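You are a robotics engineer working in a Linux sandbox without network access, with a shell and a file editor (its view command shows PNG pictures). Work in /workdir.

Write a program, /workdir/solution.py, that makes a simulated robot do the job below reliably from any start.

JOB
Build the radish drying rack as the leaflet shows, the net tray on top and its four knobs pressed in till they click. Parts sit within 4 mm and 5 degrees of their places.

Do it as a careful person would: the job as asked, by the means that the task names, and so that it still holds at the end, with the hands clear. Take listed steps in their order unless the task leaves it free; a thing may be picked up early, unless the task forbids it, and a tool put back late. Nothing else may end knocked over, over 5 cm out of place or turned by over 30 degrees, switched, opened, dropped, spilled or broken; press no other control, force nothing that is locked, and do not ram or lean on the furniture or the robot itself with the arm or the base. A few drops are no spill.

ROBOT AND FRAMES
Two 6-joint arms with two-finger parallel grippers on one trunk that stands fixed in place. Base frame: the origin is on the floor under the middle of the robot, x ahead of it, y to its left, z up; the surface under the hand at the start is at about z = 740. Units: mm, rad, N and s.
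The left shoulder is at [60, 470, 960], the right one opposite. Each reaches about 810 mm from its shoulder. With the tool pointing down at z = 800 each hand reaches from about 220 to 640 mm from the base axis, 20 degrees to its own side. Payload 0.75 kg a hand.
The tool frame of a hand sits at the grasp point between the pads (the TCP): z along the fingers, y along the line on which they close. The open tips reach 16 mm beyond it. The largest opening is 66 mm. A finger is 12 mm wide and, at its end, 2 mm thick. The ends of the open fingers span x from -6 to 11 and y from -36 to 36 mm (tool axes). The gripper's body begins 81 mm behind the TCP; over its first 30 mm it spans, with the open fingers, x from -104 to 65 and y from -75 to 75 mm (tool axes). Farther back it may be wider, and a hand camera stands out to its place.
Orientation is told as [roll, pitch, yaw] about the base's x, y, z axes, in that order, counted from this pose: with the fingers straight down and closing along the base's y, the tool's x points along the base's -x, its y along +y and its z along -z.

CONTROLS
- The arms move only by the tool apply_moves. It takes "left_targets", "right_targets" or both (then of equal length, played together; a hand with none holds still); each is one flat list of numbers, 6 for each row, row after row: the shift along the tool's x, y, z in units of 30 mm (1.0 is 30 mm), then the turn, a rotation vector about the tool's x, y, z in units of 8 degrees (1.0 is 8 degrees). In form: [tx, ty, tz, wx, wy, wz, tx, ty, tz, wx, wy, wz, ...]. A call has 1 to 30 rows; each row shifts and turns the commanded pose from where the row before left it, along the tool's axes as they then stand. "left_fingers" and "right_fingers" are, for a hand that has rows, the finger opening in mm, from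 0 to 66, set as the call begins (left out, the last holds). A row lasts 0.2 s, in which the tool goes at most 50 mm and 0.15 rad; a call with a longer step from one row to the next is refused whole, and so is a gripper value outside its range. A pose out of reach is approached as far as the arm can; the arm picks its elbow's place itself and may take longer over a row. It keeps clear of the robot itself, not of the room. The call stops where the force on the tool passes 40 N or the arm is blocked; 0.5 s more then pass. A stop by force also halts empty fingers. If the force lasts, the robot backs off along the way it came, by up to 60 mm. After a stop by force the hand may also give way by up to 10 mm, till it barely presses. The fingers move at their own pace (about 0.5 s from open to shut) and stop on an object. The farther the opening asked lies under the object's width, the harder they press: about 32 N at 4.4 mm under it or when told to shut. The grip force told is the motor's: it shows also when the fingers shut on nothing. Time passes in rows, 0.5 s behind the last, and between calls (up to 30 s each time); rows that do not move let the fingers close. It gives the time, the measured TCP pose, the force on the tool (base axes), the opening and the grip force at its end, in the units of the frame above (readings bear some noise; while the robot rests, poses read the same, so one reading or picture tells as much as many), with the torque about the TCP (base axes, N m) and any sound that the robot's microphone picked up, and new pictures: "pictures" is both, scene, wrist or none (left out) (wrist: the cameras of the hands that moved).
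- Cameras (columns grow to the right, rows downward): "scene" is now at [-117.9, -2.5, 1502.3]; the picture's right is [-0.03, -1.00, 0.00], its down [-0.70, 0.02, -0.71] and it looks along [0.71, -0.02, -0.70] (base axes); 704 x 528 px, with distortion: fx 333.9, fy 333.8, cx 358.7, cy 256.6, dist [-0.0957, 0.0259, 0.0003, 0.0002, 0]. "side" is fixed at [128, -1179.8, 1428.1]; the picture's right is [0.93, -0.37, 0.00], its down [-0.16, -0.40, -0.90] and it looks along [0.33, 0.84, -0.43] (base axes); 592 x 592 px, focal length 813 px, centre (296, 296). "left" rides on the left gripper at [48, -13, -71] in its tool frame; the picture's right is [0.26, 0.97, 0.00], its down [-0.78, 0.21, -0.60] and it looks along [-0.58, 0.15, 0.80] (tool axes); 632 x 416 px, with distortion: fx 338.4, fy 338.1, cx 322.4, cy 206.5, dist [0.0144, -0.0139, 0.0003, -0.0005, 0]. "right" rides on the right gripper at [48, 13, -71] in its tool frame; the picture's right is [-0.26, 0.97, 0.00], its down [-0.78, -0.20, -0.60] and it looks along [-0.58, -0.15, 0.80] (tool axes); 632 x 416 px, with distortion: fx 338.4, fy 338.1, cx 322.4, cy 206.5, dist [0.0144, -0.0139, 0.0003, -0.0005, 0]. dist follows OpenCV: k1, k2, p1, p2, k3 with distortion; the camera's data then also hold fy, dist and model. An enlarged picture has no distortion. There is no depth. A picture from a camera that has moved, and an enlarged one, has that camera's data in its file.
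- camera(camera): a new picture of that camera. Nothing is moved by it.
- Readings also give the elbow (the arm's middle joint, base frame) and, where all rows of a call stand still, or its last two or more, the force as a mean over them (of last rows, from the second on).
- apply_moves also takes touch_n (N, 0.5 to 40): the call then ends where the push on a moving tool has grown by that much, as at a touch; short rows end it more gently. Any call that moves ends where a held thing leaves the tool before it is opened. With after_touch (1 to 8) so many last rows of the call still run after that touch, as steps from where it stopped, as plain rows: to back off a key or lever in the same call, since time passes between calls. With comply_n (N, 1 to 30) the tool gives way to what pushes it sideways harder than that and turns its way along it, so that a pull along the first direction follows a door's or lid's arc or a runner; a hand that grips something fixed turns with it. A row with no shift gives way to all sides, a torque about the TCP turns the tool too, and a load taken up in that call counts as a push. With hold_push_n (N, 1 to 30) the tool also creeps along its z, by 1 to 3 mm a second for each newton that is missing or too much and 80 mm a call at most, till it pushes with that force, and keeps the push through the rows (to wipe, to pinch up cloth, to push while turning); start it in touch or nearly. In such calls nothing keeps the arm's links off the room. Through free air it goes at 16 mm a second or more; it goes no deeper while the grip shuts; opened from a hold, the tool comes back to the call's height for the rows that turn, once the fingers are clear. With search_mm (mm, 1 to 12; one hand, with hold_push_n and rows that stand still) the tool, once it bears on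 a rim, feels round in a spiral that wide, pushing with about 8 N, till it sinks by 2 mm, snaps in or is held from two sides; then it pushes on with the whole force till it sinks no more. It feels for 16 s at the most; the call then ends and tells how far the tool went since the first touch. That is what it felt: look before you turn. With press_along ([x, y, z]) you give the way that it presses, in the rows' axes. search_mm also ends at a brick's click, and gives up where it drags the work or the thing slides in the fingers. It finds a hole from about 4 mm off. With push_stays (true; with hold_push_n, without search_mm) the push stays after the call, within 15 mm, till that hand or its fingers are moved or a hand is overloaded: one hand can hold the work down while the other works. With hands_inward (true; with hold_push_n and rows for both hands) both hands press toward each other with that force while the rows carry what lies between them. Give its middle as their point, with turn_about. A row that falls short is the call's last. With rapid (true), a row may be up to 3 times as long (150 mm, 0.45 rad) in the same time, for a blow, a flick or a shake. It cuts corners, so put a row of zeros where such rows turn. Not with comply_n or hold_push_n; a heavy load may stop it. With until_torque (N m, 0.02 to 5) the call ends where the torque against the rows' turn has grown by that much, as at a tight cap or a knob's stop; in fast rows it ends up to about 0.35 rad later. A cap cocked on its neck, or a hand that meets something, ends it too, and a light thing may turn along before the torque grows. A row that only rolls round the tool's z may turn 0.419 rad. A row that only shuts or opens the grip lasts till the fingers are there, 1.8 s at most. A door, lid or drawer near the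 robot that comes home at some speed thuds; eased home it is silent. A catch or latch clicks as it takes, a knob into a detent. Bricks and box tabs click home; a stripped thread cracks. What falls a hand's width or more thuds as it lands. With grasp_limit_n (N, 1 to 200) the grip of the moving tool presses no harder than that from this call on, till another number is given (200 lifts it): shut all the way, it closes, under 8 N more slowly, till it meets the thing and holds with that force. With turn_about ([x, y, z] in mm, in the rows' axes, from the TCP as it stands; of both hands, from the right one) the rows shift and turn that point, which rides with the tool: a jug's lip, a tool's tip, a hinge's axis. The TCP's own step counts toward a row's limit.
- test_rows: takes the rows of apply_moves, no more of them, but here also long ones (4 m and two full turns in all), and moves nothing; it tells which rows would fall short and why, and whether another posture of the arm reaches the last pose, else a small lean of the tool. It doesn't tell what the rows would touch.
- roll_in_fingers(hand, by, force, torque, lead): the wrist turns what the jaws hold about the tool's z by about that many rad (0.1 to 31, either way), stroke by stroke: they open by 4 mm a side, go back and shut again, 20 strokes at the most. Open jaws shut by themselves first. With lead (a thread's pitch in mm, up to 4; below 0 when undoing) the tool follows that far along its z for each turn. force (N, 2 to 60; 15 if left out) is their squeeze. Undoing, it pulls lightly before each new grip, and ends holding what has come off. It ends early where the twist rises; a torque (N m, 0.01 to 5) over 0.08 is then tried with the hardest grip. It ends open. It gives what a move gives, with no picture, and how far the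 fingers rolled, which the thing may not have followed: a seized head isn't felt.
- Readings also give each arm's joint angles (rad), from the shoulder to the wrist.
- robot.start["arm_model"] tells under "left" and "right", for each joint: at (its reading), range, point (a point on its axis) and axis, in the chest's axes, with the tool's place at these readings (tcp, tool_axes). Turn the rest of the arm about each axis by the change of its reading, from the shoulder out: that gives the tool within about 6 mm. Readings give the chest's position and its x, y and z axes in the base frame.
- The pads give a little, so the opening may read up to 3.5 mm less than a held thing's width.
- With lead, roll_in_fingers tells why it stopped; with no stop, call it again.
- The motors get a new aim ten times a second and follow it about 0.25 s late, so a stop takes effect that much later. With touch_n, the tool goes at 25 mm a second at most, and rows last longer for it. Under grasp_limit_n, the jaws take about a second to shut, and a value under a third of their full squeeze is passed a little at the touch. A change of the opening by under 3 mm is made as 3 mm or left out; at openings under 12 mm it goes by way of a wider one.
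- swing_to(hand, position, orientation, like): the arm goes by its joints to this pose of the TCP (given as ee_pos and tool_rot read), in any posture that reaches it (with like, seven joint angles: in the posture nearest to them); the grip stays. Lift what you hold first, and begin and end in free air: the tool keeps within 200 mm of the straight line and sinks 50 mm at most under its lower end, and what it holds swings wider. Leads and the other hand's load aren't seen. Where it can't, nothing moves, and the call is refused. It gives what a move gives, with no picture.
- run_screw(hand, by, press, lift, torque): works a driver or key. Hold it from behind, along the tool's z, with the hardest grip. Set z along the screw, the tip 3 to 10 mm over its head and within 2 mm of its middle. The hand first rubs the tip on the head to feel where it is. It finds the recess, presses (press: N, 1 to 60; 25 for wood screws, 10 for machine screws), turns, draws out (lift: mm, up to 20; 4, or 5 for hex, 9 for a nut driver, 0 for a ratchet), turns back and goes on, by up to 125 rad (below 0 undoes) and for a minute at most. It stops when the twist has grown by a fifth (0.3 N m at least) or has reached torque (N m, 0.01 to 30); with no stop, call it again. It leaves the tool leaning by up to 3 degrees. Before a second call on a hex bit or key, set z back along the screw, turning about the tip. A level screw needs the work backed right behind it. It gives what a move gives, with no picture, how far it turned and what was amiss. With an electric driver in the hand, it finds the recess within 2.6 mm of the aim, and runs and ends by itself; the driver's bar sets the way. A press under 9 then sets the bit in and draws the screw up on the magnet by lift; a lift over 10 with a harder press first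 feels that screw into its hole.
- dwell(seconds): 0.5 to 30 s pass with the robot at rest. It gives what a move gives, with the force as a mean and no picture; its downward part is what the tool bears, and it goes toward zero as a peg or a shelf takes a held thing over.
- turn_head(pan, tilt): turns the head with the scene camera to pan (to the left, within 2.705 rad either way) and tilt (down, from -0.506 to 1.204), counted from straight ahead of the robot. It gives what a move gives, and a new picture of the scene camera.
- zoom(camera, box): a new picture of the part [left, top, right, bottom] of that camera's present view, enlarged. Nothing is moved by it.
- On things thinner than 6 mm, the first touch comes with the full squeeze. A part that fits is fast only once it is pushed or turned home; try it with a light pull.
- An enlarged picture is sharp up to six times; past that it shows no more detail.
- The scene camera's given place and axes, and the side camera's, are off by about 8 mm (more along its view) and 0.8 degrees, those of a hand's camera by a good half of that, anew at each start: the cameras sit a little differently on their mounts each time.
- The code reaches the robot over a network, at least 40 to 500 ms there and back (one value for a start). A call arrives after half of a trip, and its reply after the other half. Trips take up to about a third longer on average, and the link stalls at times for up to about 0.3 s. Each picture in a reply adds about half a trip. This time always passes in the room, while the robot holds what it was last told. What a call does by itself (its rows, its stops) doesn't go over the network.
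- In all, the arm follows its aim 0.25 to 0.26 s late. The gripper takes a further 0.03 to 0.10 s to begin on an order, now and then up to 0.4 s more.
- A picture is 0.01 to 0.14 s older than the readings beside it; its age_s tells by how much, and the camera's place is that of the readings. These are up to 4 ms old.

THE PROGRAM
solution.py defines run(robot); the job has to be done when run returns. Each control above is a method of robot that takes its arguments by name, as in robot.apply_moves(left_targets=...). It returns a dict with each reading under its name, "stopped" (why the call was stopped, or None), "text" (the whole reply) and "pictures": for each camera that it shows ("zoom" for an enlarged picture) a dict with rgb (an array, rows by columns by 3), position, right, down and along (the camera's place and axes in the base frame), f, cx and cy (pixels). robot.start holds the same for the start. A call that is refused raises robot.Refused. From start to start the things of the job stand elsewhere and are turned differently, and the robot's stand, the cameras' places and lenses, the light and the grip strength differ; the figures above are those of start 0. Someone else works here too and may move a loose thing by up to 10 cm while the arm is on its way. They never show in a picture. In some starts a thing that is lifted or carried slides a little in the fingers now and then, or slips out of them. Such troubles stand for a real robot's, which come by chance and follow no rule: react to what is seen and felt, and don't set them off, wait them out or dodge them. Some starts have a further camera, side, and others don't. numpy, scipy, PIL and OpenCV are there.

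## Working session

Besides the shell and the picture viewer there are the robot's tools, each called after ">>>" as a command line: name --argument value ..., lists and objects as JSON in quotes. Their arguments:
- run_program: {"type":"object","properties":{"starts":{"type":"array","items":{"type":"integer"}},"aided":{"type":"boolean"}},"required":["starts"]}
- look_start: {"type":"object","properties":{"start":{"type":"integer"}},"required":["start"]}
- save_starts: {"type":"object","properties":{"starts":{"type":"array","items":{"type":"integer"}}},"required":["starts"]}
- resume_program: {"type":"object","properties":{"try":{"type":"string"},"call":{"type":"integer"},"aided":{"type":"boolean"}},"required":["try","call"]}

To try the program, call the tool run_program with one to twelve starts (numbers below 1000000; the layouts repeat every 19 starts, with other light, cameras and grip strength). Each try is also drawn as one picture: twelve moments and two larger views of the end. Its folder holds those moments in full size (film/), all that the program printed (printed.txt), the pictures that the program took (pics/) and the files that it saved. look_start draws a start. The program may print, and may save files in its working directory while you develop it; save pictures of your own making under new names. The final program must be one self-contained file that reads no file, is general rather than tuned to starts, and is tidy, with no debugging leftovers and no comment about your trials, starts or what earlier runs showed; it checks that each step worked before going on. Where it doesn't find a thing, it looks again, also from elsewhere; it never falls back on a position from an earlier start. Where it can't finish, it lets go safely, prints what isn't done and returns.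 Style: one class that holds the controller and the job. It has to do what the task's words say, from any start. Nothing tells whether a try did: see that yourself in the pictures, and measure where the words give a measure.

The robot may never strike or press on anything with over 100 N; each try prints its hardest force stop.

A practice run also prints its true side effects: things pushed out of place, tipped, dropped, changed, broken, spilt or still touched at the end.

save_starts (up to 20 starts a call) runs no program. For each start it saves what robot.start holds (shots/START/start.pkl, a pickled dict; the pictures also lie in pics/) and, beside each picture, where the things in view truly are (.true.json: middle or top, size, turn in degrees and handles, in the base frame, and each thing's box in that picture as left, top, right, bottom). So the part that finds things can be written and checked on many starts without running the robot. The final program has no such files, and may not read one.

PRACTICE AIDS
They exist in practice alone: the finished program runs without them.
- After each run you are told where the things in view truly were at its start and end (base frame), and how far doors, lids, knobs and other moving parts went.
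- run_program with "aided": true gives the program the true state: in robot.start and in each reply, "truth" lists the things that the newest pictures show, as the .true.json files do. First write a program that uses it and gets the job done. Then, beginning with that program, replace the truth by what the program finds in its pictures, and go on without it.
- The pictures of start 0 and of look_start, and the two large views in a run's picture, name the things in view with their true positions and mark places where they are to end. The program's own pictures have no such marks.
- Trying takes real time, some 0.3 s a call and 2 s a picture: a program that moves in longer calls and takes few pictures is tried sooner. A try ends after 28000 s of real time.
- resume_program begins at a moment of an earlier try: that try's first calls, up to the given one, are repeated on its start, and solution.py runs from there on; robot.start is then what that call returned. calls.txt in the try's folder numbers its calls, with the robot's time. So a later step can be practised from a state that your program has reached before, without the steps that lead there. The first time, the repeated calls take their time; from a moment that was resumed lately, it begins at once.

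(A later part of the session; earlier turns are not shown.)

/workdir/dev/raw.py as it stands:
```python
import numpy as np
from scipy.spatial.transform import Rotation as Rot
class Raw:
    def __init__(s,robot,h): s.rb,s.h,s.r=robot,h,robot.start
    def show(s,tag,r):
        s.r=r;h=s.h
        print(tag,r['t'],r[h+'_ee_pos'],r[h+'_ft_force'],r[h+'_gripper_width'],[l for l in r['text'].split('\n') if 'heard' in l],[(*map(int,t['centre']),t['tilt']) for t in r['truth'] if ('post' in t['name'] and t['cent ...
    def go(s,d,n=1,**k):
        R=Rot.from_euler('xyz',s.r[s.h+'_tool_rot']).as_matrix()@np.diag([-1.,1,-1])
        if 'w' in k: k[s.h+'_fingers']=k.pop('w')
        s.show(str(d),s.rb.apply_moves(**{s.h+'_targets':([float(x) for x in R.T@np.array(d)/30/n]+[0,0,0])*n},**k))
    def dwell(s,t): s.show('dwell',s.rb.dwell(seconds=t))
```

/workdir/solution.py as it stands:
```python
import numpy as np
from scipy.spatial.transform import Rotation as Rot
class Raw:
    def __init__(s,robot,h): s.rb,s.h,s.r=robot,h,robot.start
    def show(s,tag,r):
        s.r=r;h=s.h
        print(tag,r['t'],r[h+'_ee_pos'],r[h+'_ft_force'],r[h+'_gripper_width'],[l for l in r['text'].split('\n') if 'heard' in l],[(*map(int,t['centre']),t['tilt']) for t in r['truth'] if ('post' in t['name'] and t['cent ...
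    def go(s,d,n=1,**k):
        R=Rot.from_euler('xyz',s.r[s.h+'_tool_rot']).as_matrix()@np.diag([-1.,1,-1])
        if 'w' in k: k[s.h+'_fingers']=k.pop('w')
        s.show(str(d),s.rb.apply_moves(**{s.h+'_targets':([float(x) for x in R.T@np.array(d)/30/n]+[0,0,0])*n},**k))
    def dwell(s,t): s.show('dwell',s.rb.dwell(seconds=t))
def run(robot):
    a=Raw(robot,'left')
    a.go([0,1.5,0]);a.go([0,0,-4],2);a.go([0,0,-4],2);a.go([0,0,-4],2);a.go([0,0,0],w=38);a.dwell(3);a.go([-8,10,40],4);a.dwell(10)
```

```bash
cd /workdir && cat src/0_head.py src/a_geometry.py src/d_parts.py src/g_plans.py
```

```text
"""Builds the radish drying rack: drip tray, posts, slatted tray, posts, net tray, knobs.

The parts are found by fitting their shapes to the edges in the pictures. Lengths are in mm,
angles in rad unless a name or a note says degrees.
"""

import itertools
from types import SimpleNamespace

import cv2
import numpy as np
from scipy.optimize import least_squares
from scipy.spatial import ConvexHull
from scipy.spatial.transform import Rotation

TABLE_Z = 740.0


# ---------------------------------------------------------------- poses

UP = np.array([0.0, 0.0, 1.0])
TOOL_DOWN = np.diag([-1.0, 1.0, -1.0])


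def pose(place=(0, 0, 0), turn=None):
    """A 4 x 4 pose from a place and a rotation matrix."""
    T = np.eye(4)
    T[:3, 3] = place
    if turn is not None:
        T[:3, :3] = turn
    return T


def inverse(T):
    return pose(-T[:3, :3].T @ T[:3, 3], T[:3, :3].T)


def carry(T, points):
    """Points of the frame T, told in the frame that T is told in."""
    return np.asarray(points, float) @ T[:3, :3].T + T[:3, 3]


def rotation(vector):
    return cv2.Rodrigues(np.asarray(vector, float))[0]


def rotation_vector(R):
    return Rotation.from_matrix(R).as_rotvec()


def about_z(angle):
    c, s = np.cos(angle), np.sin(angle)
    return np.array([[c, -s, 0], [s, c, 0], [0, 0, 1]])


def about_y(angle):
    c, s = np.cos(angle), np.sin(angle)
    return np.array([[c, 0, s], [0, 1, 0], [-s, 0, c]])


def twist(step):
    """The pose for a shift and a rotation vector."""
    return pose(step[:3], rotation(step[3:]))


def untwist(T):
    return np.r_[T[:3, 3], rotation_vector(T[:3, :3])]


def shifted(T, by):
    return pose(T[:3, 3] + by, T[:3, :3])


def unit(v):
    return v / np.maximum(np.linalg.norm(v, axis=-1, keepdims=True), 1e-9)


def wrap(angle):
    return (angle + np.pi) % (2 * np.pi) - np.pi


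def bearing(v):
    return np.arctan2(v[1], v[0])


def angle_between(a, b):
    """In degrees."""
    return np.degrees(np.arccos(np.clip(unit(a) @ unit(b), -1, 1)))


def spread(shift, turn):
    """Six standard deviations from millimetres and degrees (one number or three each)."""
    return np.r_[np.ones(3) * shift, np.radians(np.ones(3) * turn)] + 1e-6


def frame(T, parent=None, shape=None, **more):
    """A node of the scene: a pose in its parent's frame, and perhaps a shape."""
    return SimpleNamespace(T=T, parent=parent, shape=shape, **more)


def world(node):
    return node.T if node.parent is None else world(node.parent) @ node.T


def lineage(node):
    return [] if node is None else [node] + lineage(node.parent)


def attach(node, parent):
    """Hangs a node on another parent without moving it."""
    T = world(node)
    node.parent, node.T = parent, T if parent is None else inverse(world(parent)) @ T


# ---------------------------------------------------------------- the kit

TRAY_HEIGHT, POST_BODY, PEG = 32.0, 58.0, 12.0
WALL_TOP, FLOOR_TOP = 27.1, 7.7
POST_RADIUS, KNOB_RADIUS, KNOB_HEAD = 9.47, 11.65, 19.15
CORNERS = [np.array([x, y, TRAY_HEIGHT]) for x in (-110, 110) for y in (-68, 68)]
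HOLES = [np.array([x, 0, 16.0]) for x in range(-120, 121, 48)]
FLOORS = {"drip tray": METAL, "slatted tray": BAMBOO, "net tray": NET}
LOWER_PEG = [(0, -11.8, BAMBOO), (4.7, -11.8, BAMBOO), (5.9, -10.6, BAMBOO)]


def tray_shape(floor):
    bush = [(0, 0, BROWN), (13.42, 0, BROWN), (13.42, 31.8, BROWN), (7.7, 31.8, BROWN),
            (6.15, 30.5, HOLE), (6.15, 18.8, HOLE), (0, 18.8, HOLE)]
    solids = [block((-101, 101), (y - 4, y + 4), (4.1, WALL_TOP), BAMBOO) for y in (-68, 68)]
    solids += [block((x - 4, x + 4), (-59, 59), (4.1, WALL_TOP), BAMBOO) for x in (-110, 110)]
    if floor == BAMBOO:
        solids += [block((x - 5.9, x + 5.9), (-64, 64), (4.85, FLOOR_TOP), floor)
                   for x in 17.63 * np.arange(-5, 6)]
    else:
        solids.append(block((-106, 106), (-64, 64), (4, FLOOR_TOP), floor))
    return shape([band for x, y, _ in CORNERS for band in lathe(bush, x, y)], solids)


def post_shape():
    half = LOWER_PEG + [(5.9, 0, BAMBOO), (POST_RADIUS, 0, BAMBOO)]
    return shape(lathe(half + [(r, POST_BODY - z, m) for r, z, m in half[::-1]]))


def knob_shape():
    head = [(5.9, 0), (10.9, 0), (KNOB_RADIUS, 3.6), (KNOB_RADIUS, 14.15), (9.05, KNOB_HEAD), (0, KNOB_HEAD)]
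    return shape(lathe(LOWER_PEG + [(r, z, RED) for r, z in head]))


def board_shape():
    holes = [band for x, _, z in HOLES for band in lathe([(6.43, z + 0.05, HOLE), (0, z + 0.05, HOLE)], x)]
    return shape(holes, [block((-142, 142), (-20, 20), (0, 16), BOARD)])


def skin(form, pitch=7.0):
    """Points spread over a shape's edges and round faces."""
    points = [np.linspace(a, b, int(np.linalg.norm(b - a) / pitch) + 2) for a, b in form.lines]
    for x, y, r0, z0, r1, z1, _ in form.bands:
        for r, z in np.linspace((r0, z0), (r1, z1), int(abs(z1 - z0) / pitch) + 2):
            phi = np.linspace(0, 2 * np.pi, int(r) + 2)
            points.append(np.c_[x + r * np.cos(phi), y + r * np.sin(phi), np.full(len(phi), z)])
    points = np.concatenate(points)
    points = points[np.argsort(-points[:, 2], kind="stable")]
    return points[np.unique(np.round(points / 5), axis=0, return_index=True)[1]]


SHAPES = {kind: tray_shape(floor) for kind, floor in FLOORS.items()}
SHAPES.update({"post": post_shape(), "knob": knob_shape(), "board": board_shape()})
SKINS = {kind: skin(form) for kind, form in SHAPES.items()}
BOXES = {kind: block(*zip(form.low, form.high), DARK) for kind, form in SHAPES.items()}


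def part(kind, T, parent=None):
    """A part; trays and boards have their origin underneath, posts and knobs above the lower peg."""
    return frame(T, parent, SHAPES[kind], kind=kind)


# ---------------------------------------------------------------- grips

BACK_OFF, HOVER = 45.0, 24.0
OPENINGS = {"post": 38, "knob": 44, "drip tray": 28, "slatted tray": 28, "net tray": 28}
WIDTHS = {"post": 2 * POST_RADIUS, "knob": 2 * KNOB_RADIUS, "drip tray": 8, "slatted tray": 8, "net tray": 8}
SPINS = [pose(turn=about_z(angle)) for angle in np.radians(np.arange(0, 360, 15))]


def is_lying(T):
    return abs(T[2, 2]) < 0.7


def laid(place, heading):
    """The pose of a post or knob that lies with its top toward heading."""
    return pose(place, about_z(heading) @ about_y(np.pi / 2))


def pinch(place, heading, tilt, room):
    """The hand that pinches at place and reaches no farther than room below it; tilt in degrees."""
    R = leaning(heading, tilt)
    corner = max(-R[2, 0] * (x - 1.5) for x in (-5, 9))
    return pose(place, R) @ pose((-1.5, 0, -max(2.0, 16.2 + (room - corner) / R[2, 2])))


def grasps(thing):
    """Ways to take a thing where it is: for each, its cost and the hand poses that give the same hold."""
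    T, kind = world(thing), thing.kind
    if kind in FLOORS:
        walls = [((x, 68 * s, WALL_TOP), 0, abs(x) / 60) for s in (-1, 1) for x in (0, -35, 35)]
        walls += [((110 * s, 0, WALL_TOP), np.pi / 2, 0.6) for s in (-1, 1)]
        return [(cost + abs(tilt) / 40, [T @ pinch(place, heading + flip, tilt, WALL_TOP - FLOOR_TOP - 3)])
                for place, heading, cost in walls for flip in (0, np.pi) for tilt in (0, 12, -12, 24, -24, 36)]
    radius = WIDTHS[kind] / 2
    middle = (0, 0, 9.5 if kind == "knob" else 42 if not is_lying(T) else 36)
    if is_lying(T):
        heading = bearing(T[:, 2])
        return [(0.0, [pinch(carry(T, middle), heading + flip, tilt, radius - 2.2)])
                for flip in (0, np.pi) for tilt in (-38, -33, -25, -12, 0, 12, 25, 33, 39, 45, 51)]
    return [(abs(tilt - 20) / 40, [T @ spin @ pinch(middle, 0, tilt, middle[2] - 1.5) for spin in SPINS])
            for tilt in (0, 10, 18, 26, 34, 42, 50, -20, -35)]


def posture_cost(q):
    room = np.minimum(q - JOINT_LOW, JOINT_HIGH - q)
    return (0.06 / (room + 0.04)).sum() + 0.3 * abs(q[3]) + 0.05 * abs(q[5])


def best_station(arm, poses, points, opening, load=None):
    """Of the hand poses for taking or leaving a thing, the cheapest that can be come to and left: (cost, pose)."""
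    reachable = []
    for T in poses:
        if T[2, 2] > -0.5 or np.linalg.norm(T[:3, 3] - arm.shoulder) > 800:
            continue
        joints = []
        for P in (T, shifted(T, HOVER * UP), T @ pose((0, 0, -BACK_OFF))):
            joints.append(joints_for(arm, P, 0.05))
            if joints[-1] is None:
                break
        else:
            reachable.append((max(posture_cost(q) for q in joints), T, joints))
    best = (np.inf, None)
    for cost, T, (at, above, behind) in sorted(reachable, key=lambda r: r[0]):
        if cost >= best[0]:
            break
        gap = clearance(arm, at, points, opening, tips=False)
        if gap > 3:
            gap = min(gap, clearance(arm, behind, points, opening), clearance(arm, above, points, opening, load) + 3)
        if gap > 3:
            best = min(best, (cost + max(0.0, 12 / gap - 0.6), T), key=lambda b: b[0])
    return best
```

```bash
cd /workdir && cat src/h_job.py dev/e1.py dev/dbg.py
```

```text
# ---------------------------------------------------------------- the job

class Trouble(Exception):
    """A step did not go as planned."""


class RackBuilder:
    """Drives both arms and builds the rack."""

    def __init__(self, robot):
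        self.robot = robot
        self.arms = [make_arm("left"), make_arm("right")]
        self.things, self.fence = [], np.zeros((0, 3))
        self.head = frame(np.eye(4))
        self.read(robot.start)
        for arm in self.arms:
            arm.aim = arm.q.copy()

    # ------------------------------------------------------------ moving

    def read(self, reply):
        for arm in self.arms:
            arm.q = np.delete(reply[f"{arm.name}_joint angles"], 2) * arm.signs
            arm.width = reply[f"{arm.name}_gripper_width"]
            arm.force = np.array(reply[f"{arm.name}_ft_force"])
            arm.hand.T = hand_pose(arm, arm.q)
            for side, finger in zip((-1, 1), arm.fingers):
                finger.T = pose((0, side * arm.width / 2, 0))

    def send(self, arm, aims, opening=None, **options):
        """Takes the commanded pose through these joint aims."""
        aims = [q for a, b in zip([arm.aim] + aims, aims) for q in joint_line(a, b, 48, eased=False)]
        if opening is not None:
            options[f"{arm.name}_fingers"] = opening
        for first in range(0, len(aims), 30):
            batch = aims[first:first + 30]
            options[f"{arm.name}_targets"] = rows_between([arm.aim] + batch).ravel().tolist()
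            reply = self.robot.apply_moves(**options)
            self.read(reply)
            if reply["stopped"] or "out of reach" in reply["text"]:
                arm.aim, arm.way, arm.sag = arm.q + SAG, np.zeros(6), SAG.copy()
                raise Trouble(f"the {arm.name} arm stopped: {reply['stopped'] or 'out of reach'}")
            arm.aim = batch[-1]
        return reply

    def drive(self, arm, path, **options):
        """Moves the joints along a path through free air, each aimed ahead by its friction."""
        q, aims = arm.q, []
        for goal in path:
            arm.way = np.where(np.abs(goal - q) > 1e-4, np.sign(goal - q), arm.way)
            q = goal
            aims.append(q + FRICTION * arm.way + arm.sag)
        reply = self.send(arm, aims, **options)
        arm.sag += 0.5 * (q - arm.q)
        return reply

    def slide(self, arm, point, goal, step=5.0, height_weight=1.0, **options):
        """Takes a point of the hand straight to goal. The command only shifts, as small turns get lost."""
        start, first = carry(arm.hand.T, point), arm.q
        q, aims = arm.q, [arm.aim]
        count = int(np.linalg.norm(goal - start) / step) + 1
        for place in np.linspace(start, goal, count + 1)[1:]:
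            aim = backward(shifted(forward(aims[-1]), shift_for(arm, q, arm.way, point, place, height_weight)))
            if aim is None:
                raise Trouble(f"the {arm.name} arm cannot reach")
            aim = aims[-1] + wrap(aim - aims[-1])
            moved, arm.way = give_way(arm.way, aim - aims[-1], FRICTION)
            q = q + moved
            aims.append(aim)
        reply = self.send(arm, aims[1:], **options)
        unforeseen = (np.abs(q - first) < 1e-4) & (np.abs(arm.q - first) > 0.0035)
        arm.way = np.where(unforeseen, np.sign(arm.q - first), arm.way)
        return reply

    def settle(self, arm, point, goal, height=1.5):
        """Brings a point of the hand onto goal: sideways as well as can be read, in height to within height."""
        for _ in range(5):
            miss = goal - carry(arm.hand.T, point)
            self.note('settle', miss=miss, way=arm.way)
            if np.hypot(*miss[:2]) < 0.7 and abs(miss[2]) < height:
                break
            self.slide(arm, point, goal, 12, 0.7 / height)

    def square_up(self, arm, T, tolerance):
        """Turns the hand to T, first a little aside so that the last turn is large enough to be followed."""
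        for _ in range(4):
            miss = rotation_vector(T[:3, :3] @ arm.hand.T[:3, :3].T)
            self.note('square', miss=np.degrees(miss))
            if np.linalg.norm(miss / np.radians(tolerance)) < 1:
                break
            goal = self.reach(arm, T)
            arm.sag = arm.aim - arm.q - FRICTION * arm.way
            self.drive(arm, [goal + (0, -0.004, 0, 0, 0.03, 0), goal])

    def reach(self, arm, T):
        q = joints_for(arm, T)
        if q is None:
            raise Trouble(f"the {arm.name} arm cannot reach")
        return q

    def obstacles(self, *left_out):
        things = [t for t in self.things if not any(t is other for other in left_out)]
        return np.concatenate([PLATFORM, self.fence] + [carry(world(t), SKINS[t.kind]) for t in things])

    def travel(self, arm, T, **options):
        """Takes the hand to T, clear of everything."""
        arm.slack = np.eye(4)
        path = route(arm, self.reach(arm, T), self.obstacles(arm.held))
        if path is None:
            raise Trouble(f"no free way for the {arm.name} arm")
        self.drive(arm, path, **options)

    def grip(self, arm, opening):
        return self.send(arm, [arm.aim] * 2, opening=opening)

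    def park(self, arm):
        T = pose((330, 640 * arm.side, 1060), leaning(0.56 * arm.side, 0))
        if np.linalg.norm(arm.hand.T[:3, 3] - T[:3, 3]) > 40:
            self.travel(arm, T)

    # ------------------------------------------------------------ seeing

    def hand_view(self, arm):
        return make_view(self.send(arm, [arm.aim], pictures="wrist")["pictures"][arm.name], arm.camera)

    def calibrate(self, arm, tray):
        """Finds where the camera sits on the hand, and the arm's errors, from pictures of a tray."""
        centre = world(tray)[:3, 3]
        heading = bearing(centre - arm.shoulder)
        out = about_z(heading)[:, 0]
        near = max(0.0, np.linalg.norm((centre - arm.shoulder)[:2]) - 500)
        stations = ((20, 190, 0, 0, 0), (-110, 150, 0, 28, 0), (-20, 170, 0, 15, 80), (0, 190, 0, 30, 160),
                    (-20, 170, 0, 15, -80), (-40, 170, 1.3, 25, 0), (-40, 170, -1.3, 25, 0))
        for ahead, height, turn, tilt, roll in stations:
            T = pose(centre + (ahead - near) * out + height * UP, leaning(heading + turn, tilt, roll))
            if joints_for(arm, T, 0.05) is None:
                continue
            self.travel(arm, T, opening=66)
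            view = self.hand_view(arm)
            if not arm.sightings:
                for doubt in (spread((3, 3, 6), 0.4), spread(1, 0.3)):
                    fit([view], arm.fingers, [(arm.camera, doubt)])
            doubt = spread(*((14, 3.5), (8, 2.5), (5, 1.5))[min(len(arm.sightings), 2)])
            groups, left = fit([view], self.things + arm.fingers, [(arm.hand, doubt)], wanted=self.things)
            share, count = agreement(groups)
            self.note('calib', view, groups, share=share, count=count, miss=deg(untwist(inverse(hand_pose(arm, arm.q)) @ arm.hand.T)), left=deg(left[0]))
            if share > 0.7 and count > 60:
                arm.sightings.append((arm.q, arm.hand.T, left[0] + spread(0.5, 0.12)))
                learn_errors(arm)
                arm.hand.T = hand_pose(arm, arm.q)


def run(robot):
    RackBuilder(robot).work()
def truth_things(T):
    out=[];seen=set()
    for t in T:
        c=np.array(t['centre']);a=np.radians(t['yaw']);n=t['name']
        if (n,tuple(c)) in seen: continue
        seen.add((n,tuple(c)))
        if 'tray' in n: out.append(part(n,pose(c-[0,0,16],about_z(a))))
        elif 'knob' in n:
            R=about_z(a+np.pi)@about_y(np.pi/2);out.append(part('knob',pose(c-4.5*R[:,2],R)))
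    P=np.array(sorted({tuple(t['centre']) for t in T if 'post' in t['name']}));dy=[o for o in out if o.kind=='drip tray'][0].T[1,3]
    for side in (P[P[:,1]>dy],P[P[:,1]<dy]):
        d=unit(side[-1]-side[0]);c=side.mean(0)-48*d
        b=part('board',pose([c[0],c[1],740],about_z(bearing(d))));out.append(b)
        for k in range(2,6): out.append(part('post',pose(HOLES[k]),b))
    return out
def root(n): return lineage(n)[-1]
class X(RackBuilder):
    def of(s,k): return [t for t in s.things if t.kind==k]
    def tr(s,name,near):
        T=[t for t in s.robot.truth if name in t['name']]
        if T: t=min(T,key=lambda t:np.linalg.norm(np.array(t['centre'])-near));say('   truth',t)
    def look(s,arm,target,tag,loose=()):
        view=s.hand_view(arm);scene=s.things+arm.fingers
        if arm.held:
            T0=arm.held.T;g,l=fit([view],scene,[(arm.held,spread(3,3))],wanted=[arm.held])
            s.note(tag+' held',view,g,ag=agreement(g),moved=deg(untwist(inverse(T0)@arm.held.T)),left=deg(l[0]))
        if target is None: return
        r=root(target);T0=r.T;H0=arm.hand.T
        want=[t for t in s.things if root(t) is r]
        g,l=fit([view],scene,[(arm.hand,spread(1.5,.4)),(r,spread((3,3,0),(0,0,1.5)) if r.kind!='knob' else spread((0,2,2),(5,0,0)))]+[(p,spread(.3,(2,2,0))) for p in loose],wanted=want)
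        arm.slack=inverse(modelled_pose(arm,arm.q,arm.errors))@arm.hand.T
        s.note(tag,view,g,ag=agreement(g),slack=deg(untwist(arm.slack)),moved=deg(untwist(inverse(T0)@r.T)))
        for p in loose: say('   post',deg(untwist(p.T)))
    def st(s,arm,T,tag,r=None):
        s.note(tag,miss=np.r_[arm.hand.T[:3,3]-T[:3,3],np.degrees(rotation_vector(arm.hand.T[:3,:3]@T[:3,:3].T))],F=arm.force,w=arm.width)
        if r:
            s.sound(r)
            
    def setup(s,which=(0,1)):
        for a in s.arms: s.park(a)
        r=s.robot.turn_head(pan=0,tilt=0.85);s.read(r)
        s.things=truth_things(s.robot.truth)
        for i in which:
            s.calibrate(s.arms[i],s.of(('slatted tray','net tray')[i])[0]);say('errors',s.arms[i].errors*np.r_[[57.3]*6,[1]*3,[57.3]*3,[1]*3,[57.3]*3])
            s.park(s.arms[i])
    def plan(s,thing,goals):
        best=(np.inf,);t0=time.time();pts=s.obstacles(thing);op=OPENINGS[thing.kind]
        for arm in s.arms:
            arm.slack=np.eye(4)
            for cost,poses in grasps(thing):
                c1,T1=best_station(arm,poses,pts,op)
                if cost+c1>=best[0]: continue
                W=world(thing)
                hold=inverse(T1)@W
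                c2,T2=best_station(arm,[g@inverse(hold) for g in goals],pts,op)
                if cost+c1+c2<best[0]: best=(cost+c1+c2,arm,T1,T2,hold)
        say('plan',thing.kind,best[0],time.time()-t0)
        if len(best)>1: say('  ',best[1].name,'tilts',angle_between(best[2][:3,2],-UP),angle_between(best[3][:3,2],-UP),best[2][2,0],joints_for(best[1],best[2]),joints_for(best[1],best[3]))
        return best
    def carry_to(s,thing,seat,goals,lower=None):
        cost,arm,T1,T2,hold=s.plan(thing,goals);O=np.zeros(3);op=OPENINGS[thing.kind];tray=thing.kind in FLOORS
        for a in s.arms:
            if a is not arm: s.park(a)
        goal=T2@hold
        if seat is not None: goal=inverse(world(seat))@goal
        G=lambda:world(thing)@inverse(hold)
        s.travel(arm,T1@pose((0,0,-BACK_OFF)),opening=op);s.look(arm,thing,'pre',[thing] if thing.kind=='post' else [])
        if thing.kind=='knob': s.tr('knob',T1[:3,3])
        s.square_up(arm,G()@pose((0,0,-BACK_OFF+5)),1.2)
        s.slide(arm,O,carry(G(),(0,0,-20)),10);s.slide(arm,O,G()[:3,3]+2*UP,7);s.settle(arm,O,G()[:3,3],1.0);s.st(arm,G(),'at')
        r=s.grip(arm,0);s.st(arm,G(),'gripped',r);attach(thing,arm.hand);arm.held=thing
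        tip=carry(thing.T,(0,0,0 if tray else -PEG))
        g=carry(arm.hand.T,tip)+HOVER*UP;r=s.slide(arm,tip,g,4);s.note('lifted',miss=carry(arm.hand.T,tip)-g,F=arm.force)
        S=lambda:(world(seat)@goal if seat is not None else goal)
        H=lambda z:shifted(S(),z*UP)@inverse(thing.T)
        s.travel(arm,H(HOVER));s.look(arm,seat,'hover')
        tip=carry(thing.T,(0,0,0 if tray else -PEG));P=lambda z:carry(H(z),tip)
        s.square_up(arm,H(HOVER-2),(1,1,.3) if tray else 1.2)
        s.slide(arm,tip,P(17),4);s.settle(arm,tip,P(15))
        if tray: s.look(arm,seat,'hover2');s.settle(arm,tip,P(15))
        for z in (7,-1):
            r=s.slide(arm,tip,P(z),3);s.note(f'down {z}',miss=carry(arm.hand.T,tip)-P(0),F=arm.force);s.sound(r)
        if lower: lower(arm,tip,P(0))
        r=s.grip(arm,op);s.sound(r);arm.held=None;thing.parent=seat;thing.T=goal
        s.slide(arm,O,carry(arm.hand.T,(0,0,-BACK_OFF)),10);s.look(arm,thing,'after');s.tr(thing.kind,world(thing)[:3,3])
    def sound(s,r):
        x=[l for l in r['text'].split('\n') if not l.startswith(('t:','left','right','chest','head'))]
        if x: say('   ',x)
    def press(s,arm,tip,P):
        for k in range(9):
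            m=carry(arm.hand.T,tip)-P
            r=s.send(arm,[backward(shifted(forward(arm.aim),np.r_[-m[:2],-3]))]);s.note('press',miss=carry(arm.hand.T,tip)-P,F=arm.force,uq=1000*(arm.aim-arm.q),cmd=forward(arm.aim)[:3,3]-forward(arm.q)[:3,3]);s.sound(r)
            if 'click' in r['text']: break
        arm.way=np.zeros(6);s.drive(arm,[arm.q])
    def work(s):
        s.setup()
        drip=s.of('drip tray')[0];tray=drip
        s.carry_to(drip,None,[pose((470,-25,740),about_z(a)) for a in (np.pi/2,-np.pi/2)])
        def corners(tray): return sorted(CORNERS,key=lambda c:(np.sign(carry(world(tray),c)[1]),-carry(world(tray),c)[0]))
        for nxt in ('slatted tray','net tray'):
            for c in corners(tray):
                y=carry(world(tray),c)[1]
                p=min([p for p in s.of('post') if p.parent.kind=='board' and (world(p)[1,3]>0)==(y>0)],key=lambda p:world(p)[0,3])
                s.carry_to(p,tray,[world(tray)@pose(c)@sp for sp in SPINS])
            t=s.of(nxt)[0];s.carry_to(t,tray,[world(tray)@pose((0,0,90),about_z(a)) for a in (0,np.pi)]);tray=t
        for c in corners(tray):
            goals=[world(tray)@pose(c)@sp for sp in SPINS]
            k=min([k for k in s.of('knob') if k.parent is None],key=lambda k:s.plan(k,goals)[0])
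            if s.plan(k,goals)[0]<99: s.carry_to(k,tray,goals,s.press)
        for a in s.arms: s.park(a)
def run(robot):
    rb=Log(robot)
    try: X(rb).work()
    except Exception: say(traceback.format_exc());print(traceback.format_exc())
    finally: rb.save()
import pickle,time,traceback
np.set_printoptions(precision=1,suppress=True,linewidth=200)
def deg(x): return np.round(np.r_[x[:3],np.degrees(x[3:])],2)
class Log:
    def __init__(s,robot): s.robot=robot;s.log=[('start',{},robot.start)];s.start=robot.start;s.Refused=robot.Refused;s.truth=robot.start.get('truth');s.t=0
    def __getattr__(s,n):
        def f(**k):
            r=getattr(s.robot,n)(**k);s.log.append((n,k,r))
            if r.get('truth'): s.truth=r['truth']
            s.t=r.get('t',s.t)
            return r
        return f
    def save(s): pickle.dump(s.log,open('log.pkl','wb'))
LOG=open('dbg.txt','w')
def say(*a,**k):
    print(*a,*[f'{n}={np.round(v,2) if not isinstance(v,str) else v}' for n,v in k.items()],file=LOG,flush=True)
def draw(view,groups,scale=1.5):
    im=cv2.resize(view.rgb.clip(0,255).astype(np.uint8),None,fx=scale,fy=scale,interpolation=cv2.INTER_CUBIC)
    for g in groups:
        if g.view is not view: continue
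        ok=(g.weight>0)&(np.abs(edge_gaps(g))<1.3) if hasattr(g,'weight') else np.ones(len(g.points),bool)
        for p,o in zip(edge_pixels(g),ok):
            cv2.circle(im,tuple(int(x) for x in np.round(((p+.5)*scale-.5)*16)),14,(0,255,0) if o else (255,0,255),-1,cv2.LINE_AA,4)
    return im
def _note(self,tag,view=None,groups=(),**k):
    n=len(self.robot.log)-1
    say(f'[{n} {self.robot.t:.0f}s] {tag}',**k)
    if view is not None: cv2.imwrite(f'fit_{n:03d}_{tag.replace(" ","_")}.jpg',draw(view,groups)[...,::-1])
RackBuilder.note=_note
```

```bash
cd /workdir && cat src/e_arms.py src/f_room.py && ls runs && sed -n 60,145p runs/010_start2/calls.txt | cut -c1-150 | tail -12
```

```text
# ---------------------------------------------------------------- arms and hands

UPPER_ARM, UPPER_BEND, FOREARM, HAND_LENGTH = 305.86, 0.196, 300.0, 199.8
JOINT_LOW = np.array([-1.9, -1.5, 0.6, -2.6, 0.22, -2.98])
JOINT_HIGH = np.array([1.9, 1.15, 2.95, 2.6, 2.12, 2.98])
FRICTION = np.array([1.5, 13.0, 5.0, 2.0, 2.0, 2.0]) / 1000
SAG = np.array([0, -10.0, 0, 0, 0, 0]) / 1000
SHIFT_GRID = np.array(list(itertools.product(range(-4, 5), repeat=3)), float)
ERROR_SPREAD = np.r_[np.full(6, 0.05), spread(12, 1.2), spread(1, 0.3)]
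MOUNTS = {"left": (48, -12.7, -70, -0.544, -0.4181, 1.2642),
          "right": (48, 12.7, -70, -0.4479, -0.5822, 1.7592)}
HAND_BODY = [block((-28, 28), (-75, 75), (-115, -78), DARK), block((-112, 0), (-32, 32), (-160, -86), DARK),
             block((25, 67), (-30, 30), (-110, -62), DARK), block((-38, 38), (-45, 45), (-225, -110), DARK)]


def finger_shape(side):
    blade = [(x, y, 16.2) for x in (-1.55, 8.36) for y in (0, 2)]
    blade += [(x, y, -39.7) for x, y in ((21.1, 5.46), (19.67, 26.3), (-21.43, 5.46), (-20.43, 26.3))]
    knuckle = [(x, y, z) for y in (2, 30)
               for x, z in ((19.6, -36.7), (28.6, -45.7), (32.6, -53.7), (29.6, -65), (-22.4, -39.7), (-30.4, -65))]
    return shape([], [hull(np.multiply(blade, (1, side, 1)), DARK)], [hull(np.multiply(knuckle, (1, side, 1)), DARK)])


def make_arm(name):
    """An arm: its joints as read (q) and as commanded (aim), its errors, and the nodes of its hand."""
    side = 1 if name == "left" else -1
    hand = frame(np.eye(4))
    return SimpleNamespace(
        name=name, side=side, shoulder=np.array([60.0, 470 * side, 960]), hand=hand, held=None,
        signs=np.array([-side, 1, 1, -side, 1, -side]), q=None, aim=None, way=np.zeros(6), sag=SAG.copy(),
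        errors=np.zeros(18), slack=np.eye(4), sightings=[], width=66.0,
        camera=frame(twist(np.array(MOUNTS[name])), hand),
        fingers=[frame(np.eye(4), hand, finger_shape(s), kind="finger") for s in (-1, 1)])


def elbow_and_wrist(q):
    upper, fore = q[1] + UPPER_BEND, q[1] + q[2]
    elbow = UPPER_ARM * np.array([np.sin(upper), 0, np.cos(upper)])
    return np.array([elbow, elbow + FOREARM * np.array([np.sin(fore), 0, np.cos(fore)])]) @ about_z(q[0]).T


def forward(q):
    """The tool's pose, seen from the shoulder."""
    R = about_z(q[0]) @ about_y(q[1] + q[2]) @ about_z(q[3]) @ about_y(q[4]) @ about_z(q[5])
    return pose(elbow_and_wrist(q)[1] + HAND_LENGTH * R[:, 2], R)


def backward(T):
    """The joints for a tool pose seen from the shoulder, elbow up; None if it lies too far."""
    wrist = T[:3, 3] - HAND_LENGTH * T[:3, 2]
    out, span = np.hypot(*wrist[:2]), np.linalg.norm(wrist)
    cosine = (UPPER_ARM ** 2 + span ** 2 - FOREARM ** 2) / (2 * UPPER_ARM * span)
    if cosine > 1:
        return None
    upper = np.arctan2(out, wrist[2]) - np.arccos(cosine)
    fore = np.arctan2(out - UPPER_ARM * np.sin(upper), wrist[2] - UPPER_ARM * np.cos(upper))
    M = (about_z(bearing(wrist)) @ about_y(fore)).T @ T[:3, :3]
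    return np.array([bearing(wrist), upper - UPPER_BEND, fore - upper + UPPER_BEND, np.arctan2(M[1, 2], M[0, 2]),
                     np.arccos(np.clip(M[2, 2], -1, 1)), np.arctan2(M[2, 1], -M[2, 0])])


def jacobian(q):
    """How the tool shifts and turns, in base axes, with each joint."""
    T = forward(q)
    moved = [forward(q + step) for step in 1e-5 * np.eye(6)]
    return 1e5 * np.array([np.r_[M[:3, 3] - T[:3, 3], rotation_vector(M[:3, :3] @ T[:3, :3].T)] for M in moved]).T


def modelled_pose(arm, q, errors):
    """Where the hand truly is at these readings, given the errors of the joints, the base and the tool."""
    return shifted(twist(errors[6:12]) @ forward(q + errors[:6]) @ twist(errors[12:]), arm.shoulder)


def hand_pose(arm, q):
    return modelled_pose(arm, q, arm.errors) @ arm.slack


def joints_for(arm, T, margin=0.0):
    """The readings that truly put the hand at T; None if they lie beyond the limits less a margin."""
    errors = arm.errors
    q = backward(inverse(twist(errors[6:12])) @ shifted(T, -arm.shoulder) @ inverse(twist(errors[12:]) @ arm.slack))
    if q is None:
        return None
    q = wrap(q - errors[:6])
    return q if np.all((q > JOINT_LOW + margin) & (q < JOINT_HIGH - margin)) else None


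def learn_errors(arm):
    """Fits the arm's errors to the poses in which its camera has seen the hand."""
    def misses(x):
        return np.concatenate([untwist(inverse(modelled_pose(arm, q, x * ERROR_SPREAD)) @ T) / doubt
                               for q, T, doubt in arm.sightings] + [x])

    arm.errors = least_squares(misses, arm.errors / ERROR_SPREAD, loss="soft_l1", f_scale=2.5, max_nfev=12).x * ERROR_SPREAD


def give_way(way, step, band):
    """What joints do when their aims step: how far they move, and how far they then pull against their friction."""
    strain = way * band + step
    return strain - np.clip(strain, -band, band), np.clip(strain / band, -1, 1)


def shift_for(arm, q, way, point, goal, height_weight):
    """The shift of the command that brings a point of the hand nearest to goal, whichever joints stick."""
    here = carry(hand_pose(arm, q), point)
    motion = 1e5 * np.array([carry(hand_pose(arm, q + step), point) - here for step in 1e-5 * np.eye(6)])
    steps = np.linalg.inv(jacobian(q))[:, :3].T
    best = miss = goal - here
    for size in (4.5, 1.2, 0.3):
        shifts = best + size * SHIFT_GRID
        cost = 0.004 * ((shifts - miss) ** 2).sum(1)
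        for band in (0.75 * FRICTION, 1.25 * FRICTION):
            cost += (((give_way(way, shifts @ steps, band)[0] @ motion - miss) * (1, 1, height_weight)) ** 2).sum(1)
        best = shifts[cost.argmin()]
    return best


def leaning(heading, tilt, roll=0.0):
    """A tool that points down and leans its tips toward heading, the camera behind them; degrees of tilt and roll."""
    return about_z(heading) @ about_y(np.pi - np.radians(tilt)) @ about_z(np.radians(roll))


def rows_between(aims):
    """The rows of apply_moves that take the commanded pose through these joint aims."""
    poses = [forward(aim) for aim in aims]
    steps = [untwist(inverse(A) @ B) for A, B in zip(poses, poses[1:])]
    return np.array(steps) / np.r_[np.full(3, 30), np.full(3, np.radians(8))]


def joint_line(start, end, step=38.0, eased=True):
    """Joint vectors from start (left out) to end, with the tool going step mm a row at most."""
    A, B = forward(start), forward(end)
    length = max(np.abs(end - start)[:3].max() * 400, np.linalg.norm(B[:3, 3] - A[:3, 3]))
    count = int(max(length / step, np.abs(end - start).max() / 0.12)) + 1
    while True:
        share = np.arange(count + 1) / count
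        share = 0.2 * share + 0.4 * (1 - np.cos(np.pi * share)) if eased else share
        path = start + np.outer(share, end - start)
        rows = rows_between(path)
        excess = max(np.linalg.norm(rows[:, :3], axis=1).max() * 30 / step, np.linalg.norm(rows[:, 3:], axis=1).max() / 0.88)
        if excess <= 1:
            return list(path[1:])
        count = int(count * excess) + 1


# ---------------------------------------------------------------- room to move

SAFE_GAP = 25.0
PLATFORM = np.array([(x, y, z) for y in range(-700, 701, 14)
                     for x, z in ((190, 790), (190, 820), (190, 850), (160, 850), (130, 850), (100, 850))], float)


def clearance(arm, q, points, width, load=None, tips=True):
    """The least gap between the arm at q, with its load, and the points or the table (which the tips may near)."""
    T = hand_pose(arm, q)
    solids = [(solid, T) for solid in HAND_BODY]
    for side, finger in zip((-1, 1), arm.fingers):
        solids += [(solid, T @ pose((0, side * width / 2, 0))) for solid in finger.shape.solids]
    gaps = [carry(P, edges)[..., 2].min() - TABLE_Z for (_, edges, _), P in (solids if tips else solids[:len(HAND_BODY)])]
    if load is not None:
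        solids.append((BOXES[load.kind], T @ load.T))
        gaps.append(carry(T @ load.T, SKINS[load.kind])[:, 2].min() - TABLE_Z)
    elbow, wrist = arm.shoulder + elbow_and_wrist(q)
    along = ((points - elbow) @ (wrist - elbow) / FOREARM ** 2).clip(0, 1)
    gaps.append(np.linalg.norm(points - elbow - np.outer(along, wrist - elbow), axis=1).min() - 45)
    points = points[np.linalg.norm(points - T[:3, 3], axis=1) < 280]
    if len(points):
        for (planes, _, _), P in solids:
            normals = planes[:, :3] @ P[:3, :3].T
            gaps.append((normals @ points.T + (planes[:, 3] - normals @ P[:3, 3])[:, None]).max(0).min())
    return min(gaps)


def raised(arm, q, level, pull):
    """The joints for the same hand, lifted to a level and drawn toward the shoulder, further if need be."""
    T = hand_pose(arm, q)
    inward = unit((arm.shoulder - T[:3, 3]) * (1, 1, 0))
    for more in range(0, 200, 30):
        found = joints_for(arm, shifted(T, max(0, level - T[2, 3]) * UP + (pull + more) * inward))
        if found is not None:
            return found
    return q


def route(arm, goal, points):
    """A path of joint vectors to goal, as low and direct as the points allow; None if all would touch."""
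    def gap(q):
        return clearance(arm, q, points, arm.width, arm.held)

    ends = [(hand_pose(arm, q)[:3, 3], gap(q)) for q in (arm.q, goal)]
    low = min(place[2] for place, _ in ends)
    detours = sorted(itertools.product(range(0, 361, 40), (0, 70, 140)), key=lambda d: d[0] + 1.3 * d[1])
    best, best_lack = None, 0.7 * SAFE_GAP
    for lift, pull in detours:
        stops = [arm.q] + [raised(arm, q, low + lift, pull) for q in (arm.q, goal)] + [goal]
        lack = 0.0
        for q in (q for a, b in zip(stops, stops[1:]) for q in joint_line(a, b, 22, eased=False)):
            place = hand_pose(arm, q)[:3, 3]
            wanted = min([SAFE_GAP] + [free + 0.2 * np.linalg.norm(place - end) - 3 for end, free in ends])
            found = gap(q)
            lack = max(lack, SAFE_GAP * (wanted - found) / max(wanted, 4.0))
            if lack >= best_lack:
                break
        if lack < best_lack:
            best, best_lack = stops, lack
        if lack <= 0:
            break
    if best is None:
        return None
    return [q for a, b in zip(best, best[1:]) if np.abs(a - b).max() > 1e-4 for q in joint_line(a, b)] + [goal]


002_start0
003_start0
004_start2
005_start2
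006_start2
007_start2
008_start2
009_start2
010_start2
011_start2
012_start2
134 273.5 s apply_moves
135 275.0 s apply_moves
136 275.9 s apply_moves
137 276.8 s apply_moves
138 278.0 s apply_moves
139 279.7 s apply_moves
140 281.0 s apply_moves
141 282.7 s apply_moves
142 283.6 s apply_moves
143 289.9 s apply_moves
144 290.8 s apply_moves
145 292.4 s apply_moves
```

```bash
cd /workdir && cat runs/012_start2/printed.txt | cut -c1-400; ls runs/012_start2 runs/012_start2/film
```

```text
[0, 1.5, 0] 277.6 [406.7, 87.7, 827.3] [1.1, -0.5, 0.6] 17.7 [] [(474, -23, 756, 0), (541, 88, 801, 0), (543, -132, 801, 0), (405, 86, 815, 1), (407, -133, 801, 0)]
[0, 0, -4] 278.7 [405.9, 88.3, 824.1] [0.1, -0.6, 1.1] 17.7 [] [(474, -23, 756, 0), (541, 88, 801, 0), (543, -132, 801, 0), (404, 87, 812, 1), (407, -133, 801, 0)]
[0, 0, -4] 279.8 [406.5, 88.8, 820.6] [0.6, -1.0, 1.4] 17.7 [] [(474, -23, 756, 0), (541, 88, 801, 0), (543, -132, 801, 0), (405, 87, 809, 1), (407, -133, 801, 0)]
[0, 0, -4] 280.9 [406.7, 88.5, 816.1] [-0.3, -1.5, 1.0] 17.7 [] [(474, -23, 756, 0), (541, 88, 801, 0), (543, -132, 801, 0), (405, 87, 804, 1), (407, -133, 801, 0)]
[0, 0, 0] 282.0 [405.9, 88.6, 814.4] [-0.5, 0.6, 1.5] 37.7 ['heard: thud, thud'] [(475, -23, 756, 0), (537, 77, 811, 18), (191, -352, 647, 27), (398, 86, 805, 8), (408, -137, 802, 5)]
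dwell 285.7 [406.0, 89.2, 814.0] [-0.7, 0.1, 0.3] 37.7 ['heard: thud, thud'] [(475, -19, 756, 0), (476, 43, 758, 90), (-207, -590, 10, 90), (187, 8, 55, 90), (318, -151, 750, 90)]
[-8, 10, 40] 287.1 [398.2, 99.8, 841.9] [2.1, -2.6, -0.9] 37.7 [] [(475, -19, 756, 0), (476, 43, 758, 90), (-207, -590, 10, 90), (187, 8, 55, 90), (318, -151, 750, 90)]
dwell 297.9 [397.4, 101.0, 843.1] [0.7, -2.3, -0.6] 37.7 [] [(475, -19, 756, 0), (476, 43, 758, 90), (-207, -590, 10, 90), (187, 8, 55, 90), (318, -151, 750, 90)]
runs/012_start2:
calls.txt
film
film.png
printed.txt
solution.py

runs/012_start2/film:
00_0s.png
01_16s.png
02_33s.png
03_57s.png
04_78s.png
05_98s.png
06_134s.png
07_158s.png
08_187s.png
09_222s.png
10_261s.png
11_298s.png
```

```bash
cd /workdir && cat dev/raw.py > solution.py && cat >> solution.py <<'E'
def run(robot):
    a=Raw(robot,'left')
    R=Rot.from_euler('xyz',a.r['left_tool_rot']).as_matrix()@np.diag([-1.,1,-1])
    down=[float(x) for x in R.T@[0,0,-1]];print(down)
    a.go([0,0,0],15,hold_push_n=15,press_along=down)
    a.go([0,0,0],15,hold_push_n=30,press_along=down)
    print(a.r['text'][-400:])
    a.go([0,0,8],4);a.go([0,0,6],4);a.go([0,0,6],4)
    a.go([0,0,0],15,hold_push_n=10,press_along=down)
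    a.go([0,0,0],w=38);a.dwell(3)
E
```

```text
(no output)
```

>>> resume_program --try "010_start2" --call 139 --aided true

```text
start 2: the program ran to its end; ended at 299 s after 8 calls; force stops 1, the hardest at 40 N; side effects: rack base is still touched; picture: runs/013_start2/film.png
truly, at the start (base frame, mm): drip tray middle [487.0, -50.0, 756.0], turned -85.0 degrees; slatted tray middle [485.0, 441.0, 756.0], turned -134.0 degrees; net tray middle [515.0, -419.0, 756.0], turned 132.0 degrees; bamboo post middle [550.0, 143.0, 785.0], turned -81.0 degrees; bamboo post middle [463.0, -217.0, 785.0], turned -91.0 degrees; bamboo post middle [597.0, 151.0, 785.0], turned -81.0 degrees; bamboo post middle [511.0, -218.0, 785.0], turned -91.0 degrees; bamboo post middle [645.0, 158.0, 785.0], turned -81.0 degrees; bamboo post middle [559.0, -218.0, 785.0], turned -91.0 degrees; bamboo post middle [692.0, 166.0, 785.0], turned -81.0 degrees; bamboo post middle [607.0, -219.0, 785.0], turned -91.0 degrees; corner knob middle [392.0, 162.0, 752.0], turned 158.0 degrees; corner knob middle [316.0, -134.0, 752.0], turned 140.0 degrees; corner knob middle [407.0, 244.0, 752.0], turned -27.0 degrees; corner knob middle [336.0, 101.0, 752.0], turned 123.0 degrees; peg board middle [487.0, -218.0, 748.0], turned -91.0 degrees
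truly, at the end (base frame, mm): drip tray middle [472.0, -22.0, 756.0], turned -90.0 degrees; slatted tray middle [485.0, 441.0, 756.0], turned -134.0 degrees; net tray middle [514.0, -419.0, 756.0], turned 132.0 degrees; bamboo post middle [464.0, -168.0, 750.0], turned 126.0 degrees; bamboo post middle [541.0, -131.0, 801.0], turned -118.0 degrees; bamboo post middle [403.0, 88.0, 801.0], turned -101.0 degrees; bamboo post middle [530.0, -288.0, 750.0], turned 50.0 degrees; bamboo post middle [642.0, 162.0, 785.0], turned -81.0 degrees; bamboo post middle [554.0, -221.0, 785.0], turned -89.0 degrees; bamboo post middle [689.0, 169.0, 785.0], turned -81.0 degrees; bamboo post middle [602.0, -221.0, 785.0], turned -90.0 degrees; corner knob middle [392.0, 162.0, 752.0], turned 158.0 degrees; corner knob middle [316.0, -134.0, 752.0], turned 140.0 degrees; corner knob middle [407.0, 244.0, 752.0], turned -27.0 degrees; corner knob middle [336.0, 101.0, 752.0], turned 123.0 degrees; peg board middle [571.0, 151.0, 748.0], turned -81.0 degrees
[0.2619092681495245, -0.06942663914869451, 0.9625920615888632]
[0, 0, 0] 283.4 [409.3, 85.3, 812.6] [-4.2, 6.7, 16.4] 17.7 [] [(474, -24, 756, 0), (542, 87, 801, 0), (543, -133, 801, 0), (407, 84, 802, 4), (407, -134, 801, 0)]
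[0, 0, 0] 286.3 [416.1, 77.1, 785.9] [0.9, -0.3, -0.1] 13.0 ['heard: thud'] [(473, -24, 756, 0), (466, -170, 751, 92), (544, -138, 803, 8), (404, 86, 801, 1), (404, -138, 802, 7)]
t joints allow a turn about the tool's z of: [3.142, -2.967]
chest position: [0.0, -0.0, 960.0]
chest axes: [[1.0, 0.0, 0.0], [0.0, 1.0, 0.0], [0.0, 0.0, 1.0]]
head pan, tilt: [0.002, 0.848]
heard: thud
stops so far: 1, the hardest at 40 N
stopped in row 11 (left hand): the force on the tool passed its limit at 40 N (the readings are from after the stop); the commanded pose is now the measured one
[0, 0, 8] 287.8 [414.1, 79.2, 786.1] [1.6, -1.9, -2.6] 12.8 ['heard: thud'] [(472, -21, 756, 0), (464, -168, 750, 90), (541, -131, 801, 0), (402, 89, 801, 1), (530, -288, 750, 90)]
[0, 0, 6] 289.4 [413.8, 80.1, 789.9] [2.0, -1.6, -2.1] 12.8 [] [(471, -20, 756, 0), (464, -168, 750, 90), (540, -130, 801, 0), (402, 89, 805, 1), (530, -288, 750, 90)]
[0, 0, 6] 290.9 [413.4, 80.6, 795.4] [2.3, -2.6, -2.7] 12.8 [] [(471, -20, 756, 0), (464, -168, 750, 90), (540, -130, 801, 0), (401, 90, 811, 1), (530, -288, 750, 90)]
[0, 0, 0] 294.6 [418.2, 75.0, 788.3] [-5.7, 5.1, 10.8] 12.2 [] [(472, -22, 756, 0), (464, -168, 750, 90), (541, -131, 801, 0), (405, 85, 804, 5), (530, -288, 750, 90)]
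[0, 0, 0] 295.6 [416.7, 76.5, 782.3] [-3.5, 2.5, 3.7] 38.0 [] [(472, -22, 756, 0), (464, -168, 750, 90), (541, -131, 801, 0), (403, 88, 801, 0), (530, -288, 750, 90)]
dwell 299.3 [416.8, 76.3, 782.3] [-2.3, 2.4, 3.9] 38.0 [] [(472, -22, 756, 0), (464, -168, 750, 90), (541, -131, 801, 0), (403, 88, 801, 0), (530, -288, 750, 90)]
```

```bash
cd /workdir && python - <<'E'
import pickle
L=pickle.load(open('runs/010_start2/log.pkl','rb'))
prev=None
for i,(n,k,r) in enumerate(L):
    if i<55 or i>146: continue
    T=r.get('truth') or []
    s=sorted({(*map(int,t['centre']),int(t['yaw']),t['tilt']) for t in T if ('post' in t['name'] and 797<t['centre'][2]<806 and -150<t['centre'][1]<100) or 'drip' in t['name']})
    if s!=prev: print(i,r['t'],s)
    prev=s
print(L[100][2]['truth'][0]); print([t for t in L[100][2]['truth'] if 'post' in t['name']][0])
E
```

```text
55 152.9 [(472, -26, 764, -90, 2)]
56 153.8 [(471, -27, 764, -90, 2)]
57 154.8 [(472, -26, 765, -90, 2)]
58 156.1 [(475, -22, 770, -90, 2)]
59 158.4 [(474, -24, 759, -90, 1)]
60 159.7 [(474, -23, 756, -90, 0)]
77 186.7 [(474, -23, 756, -90, 0), (543, -132, 801, -106, 1)]
78 188.0 [(474, -23, 756, -90, 0), (543, -133, 801, -106, 0)]
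95 211.9 [(407, -133, 801, -74, 0), (474, -23, 756, -90, 0), (543, -133, 801, -106, 0)]
118 249.6 [(407, -133, 801, -74, 0), (474, -23, 756, -90, 0), (543, -132, 801, -106, 0)]
119 251.0 [(407, -133, 801, -74, 0), (474, -23, 756, -90, 0), (541, 88, 801, -106, 0), (543, -132, 801, -106, 0)]
139 279.7 [(406, 86, 801, -105, 2), (407, -133, 801, -74, 0), (474, -22, 756, -90, 0), (541, 88, 801, -106, 0), (542, -132, 801, -106, 0)]
140 281.0 [(469, -21, 756, -90, 0), (541, 88, 802, 179, 6)]
141 282.7 [(469, -21, 756, -91, 0)]
{'name': 'drip tray', 'centre': [474.0, -23.0, 756.0], 'size': [247.0, 163.0, 32.0], 'yaw': -90.0, 'tilt': 0, 'foot_top_z': [740.0, 772.0]}
{'name': 'bamboo post', 'centre': [550.0, 143.0, 785.0], 'size': [19.0, 19.0, 82.0], 'yaw': -81.0, 'tilt': 0, 'foot_top_z': [744.0, 826.0]}
```

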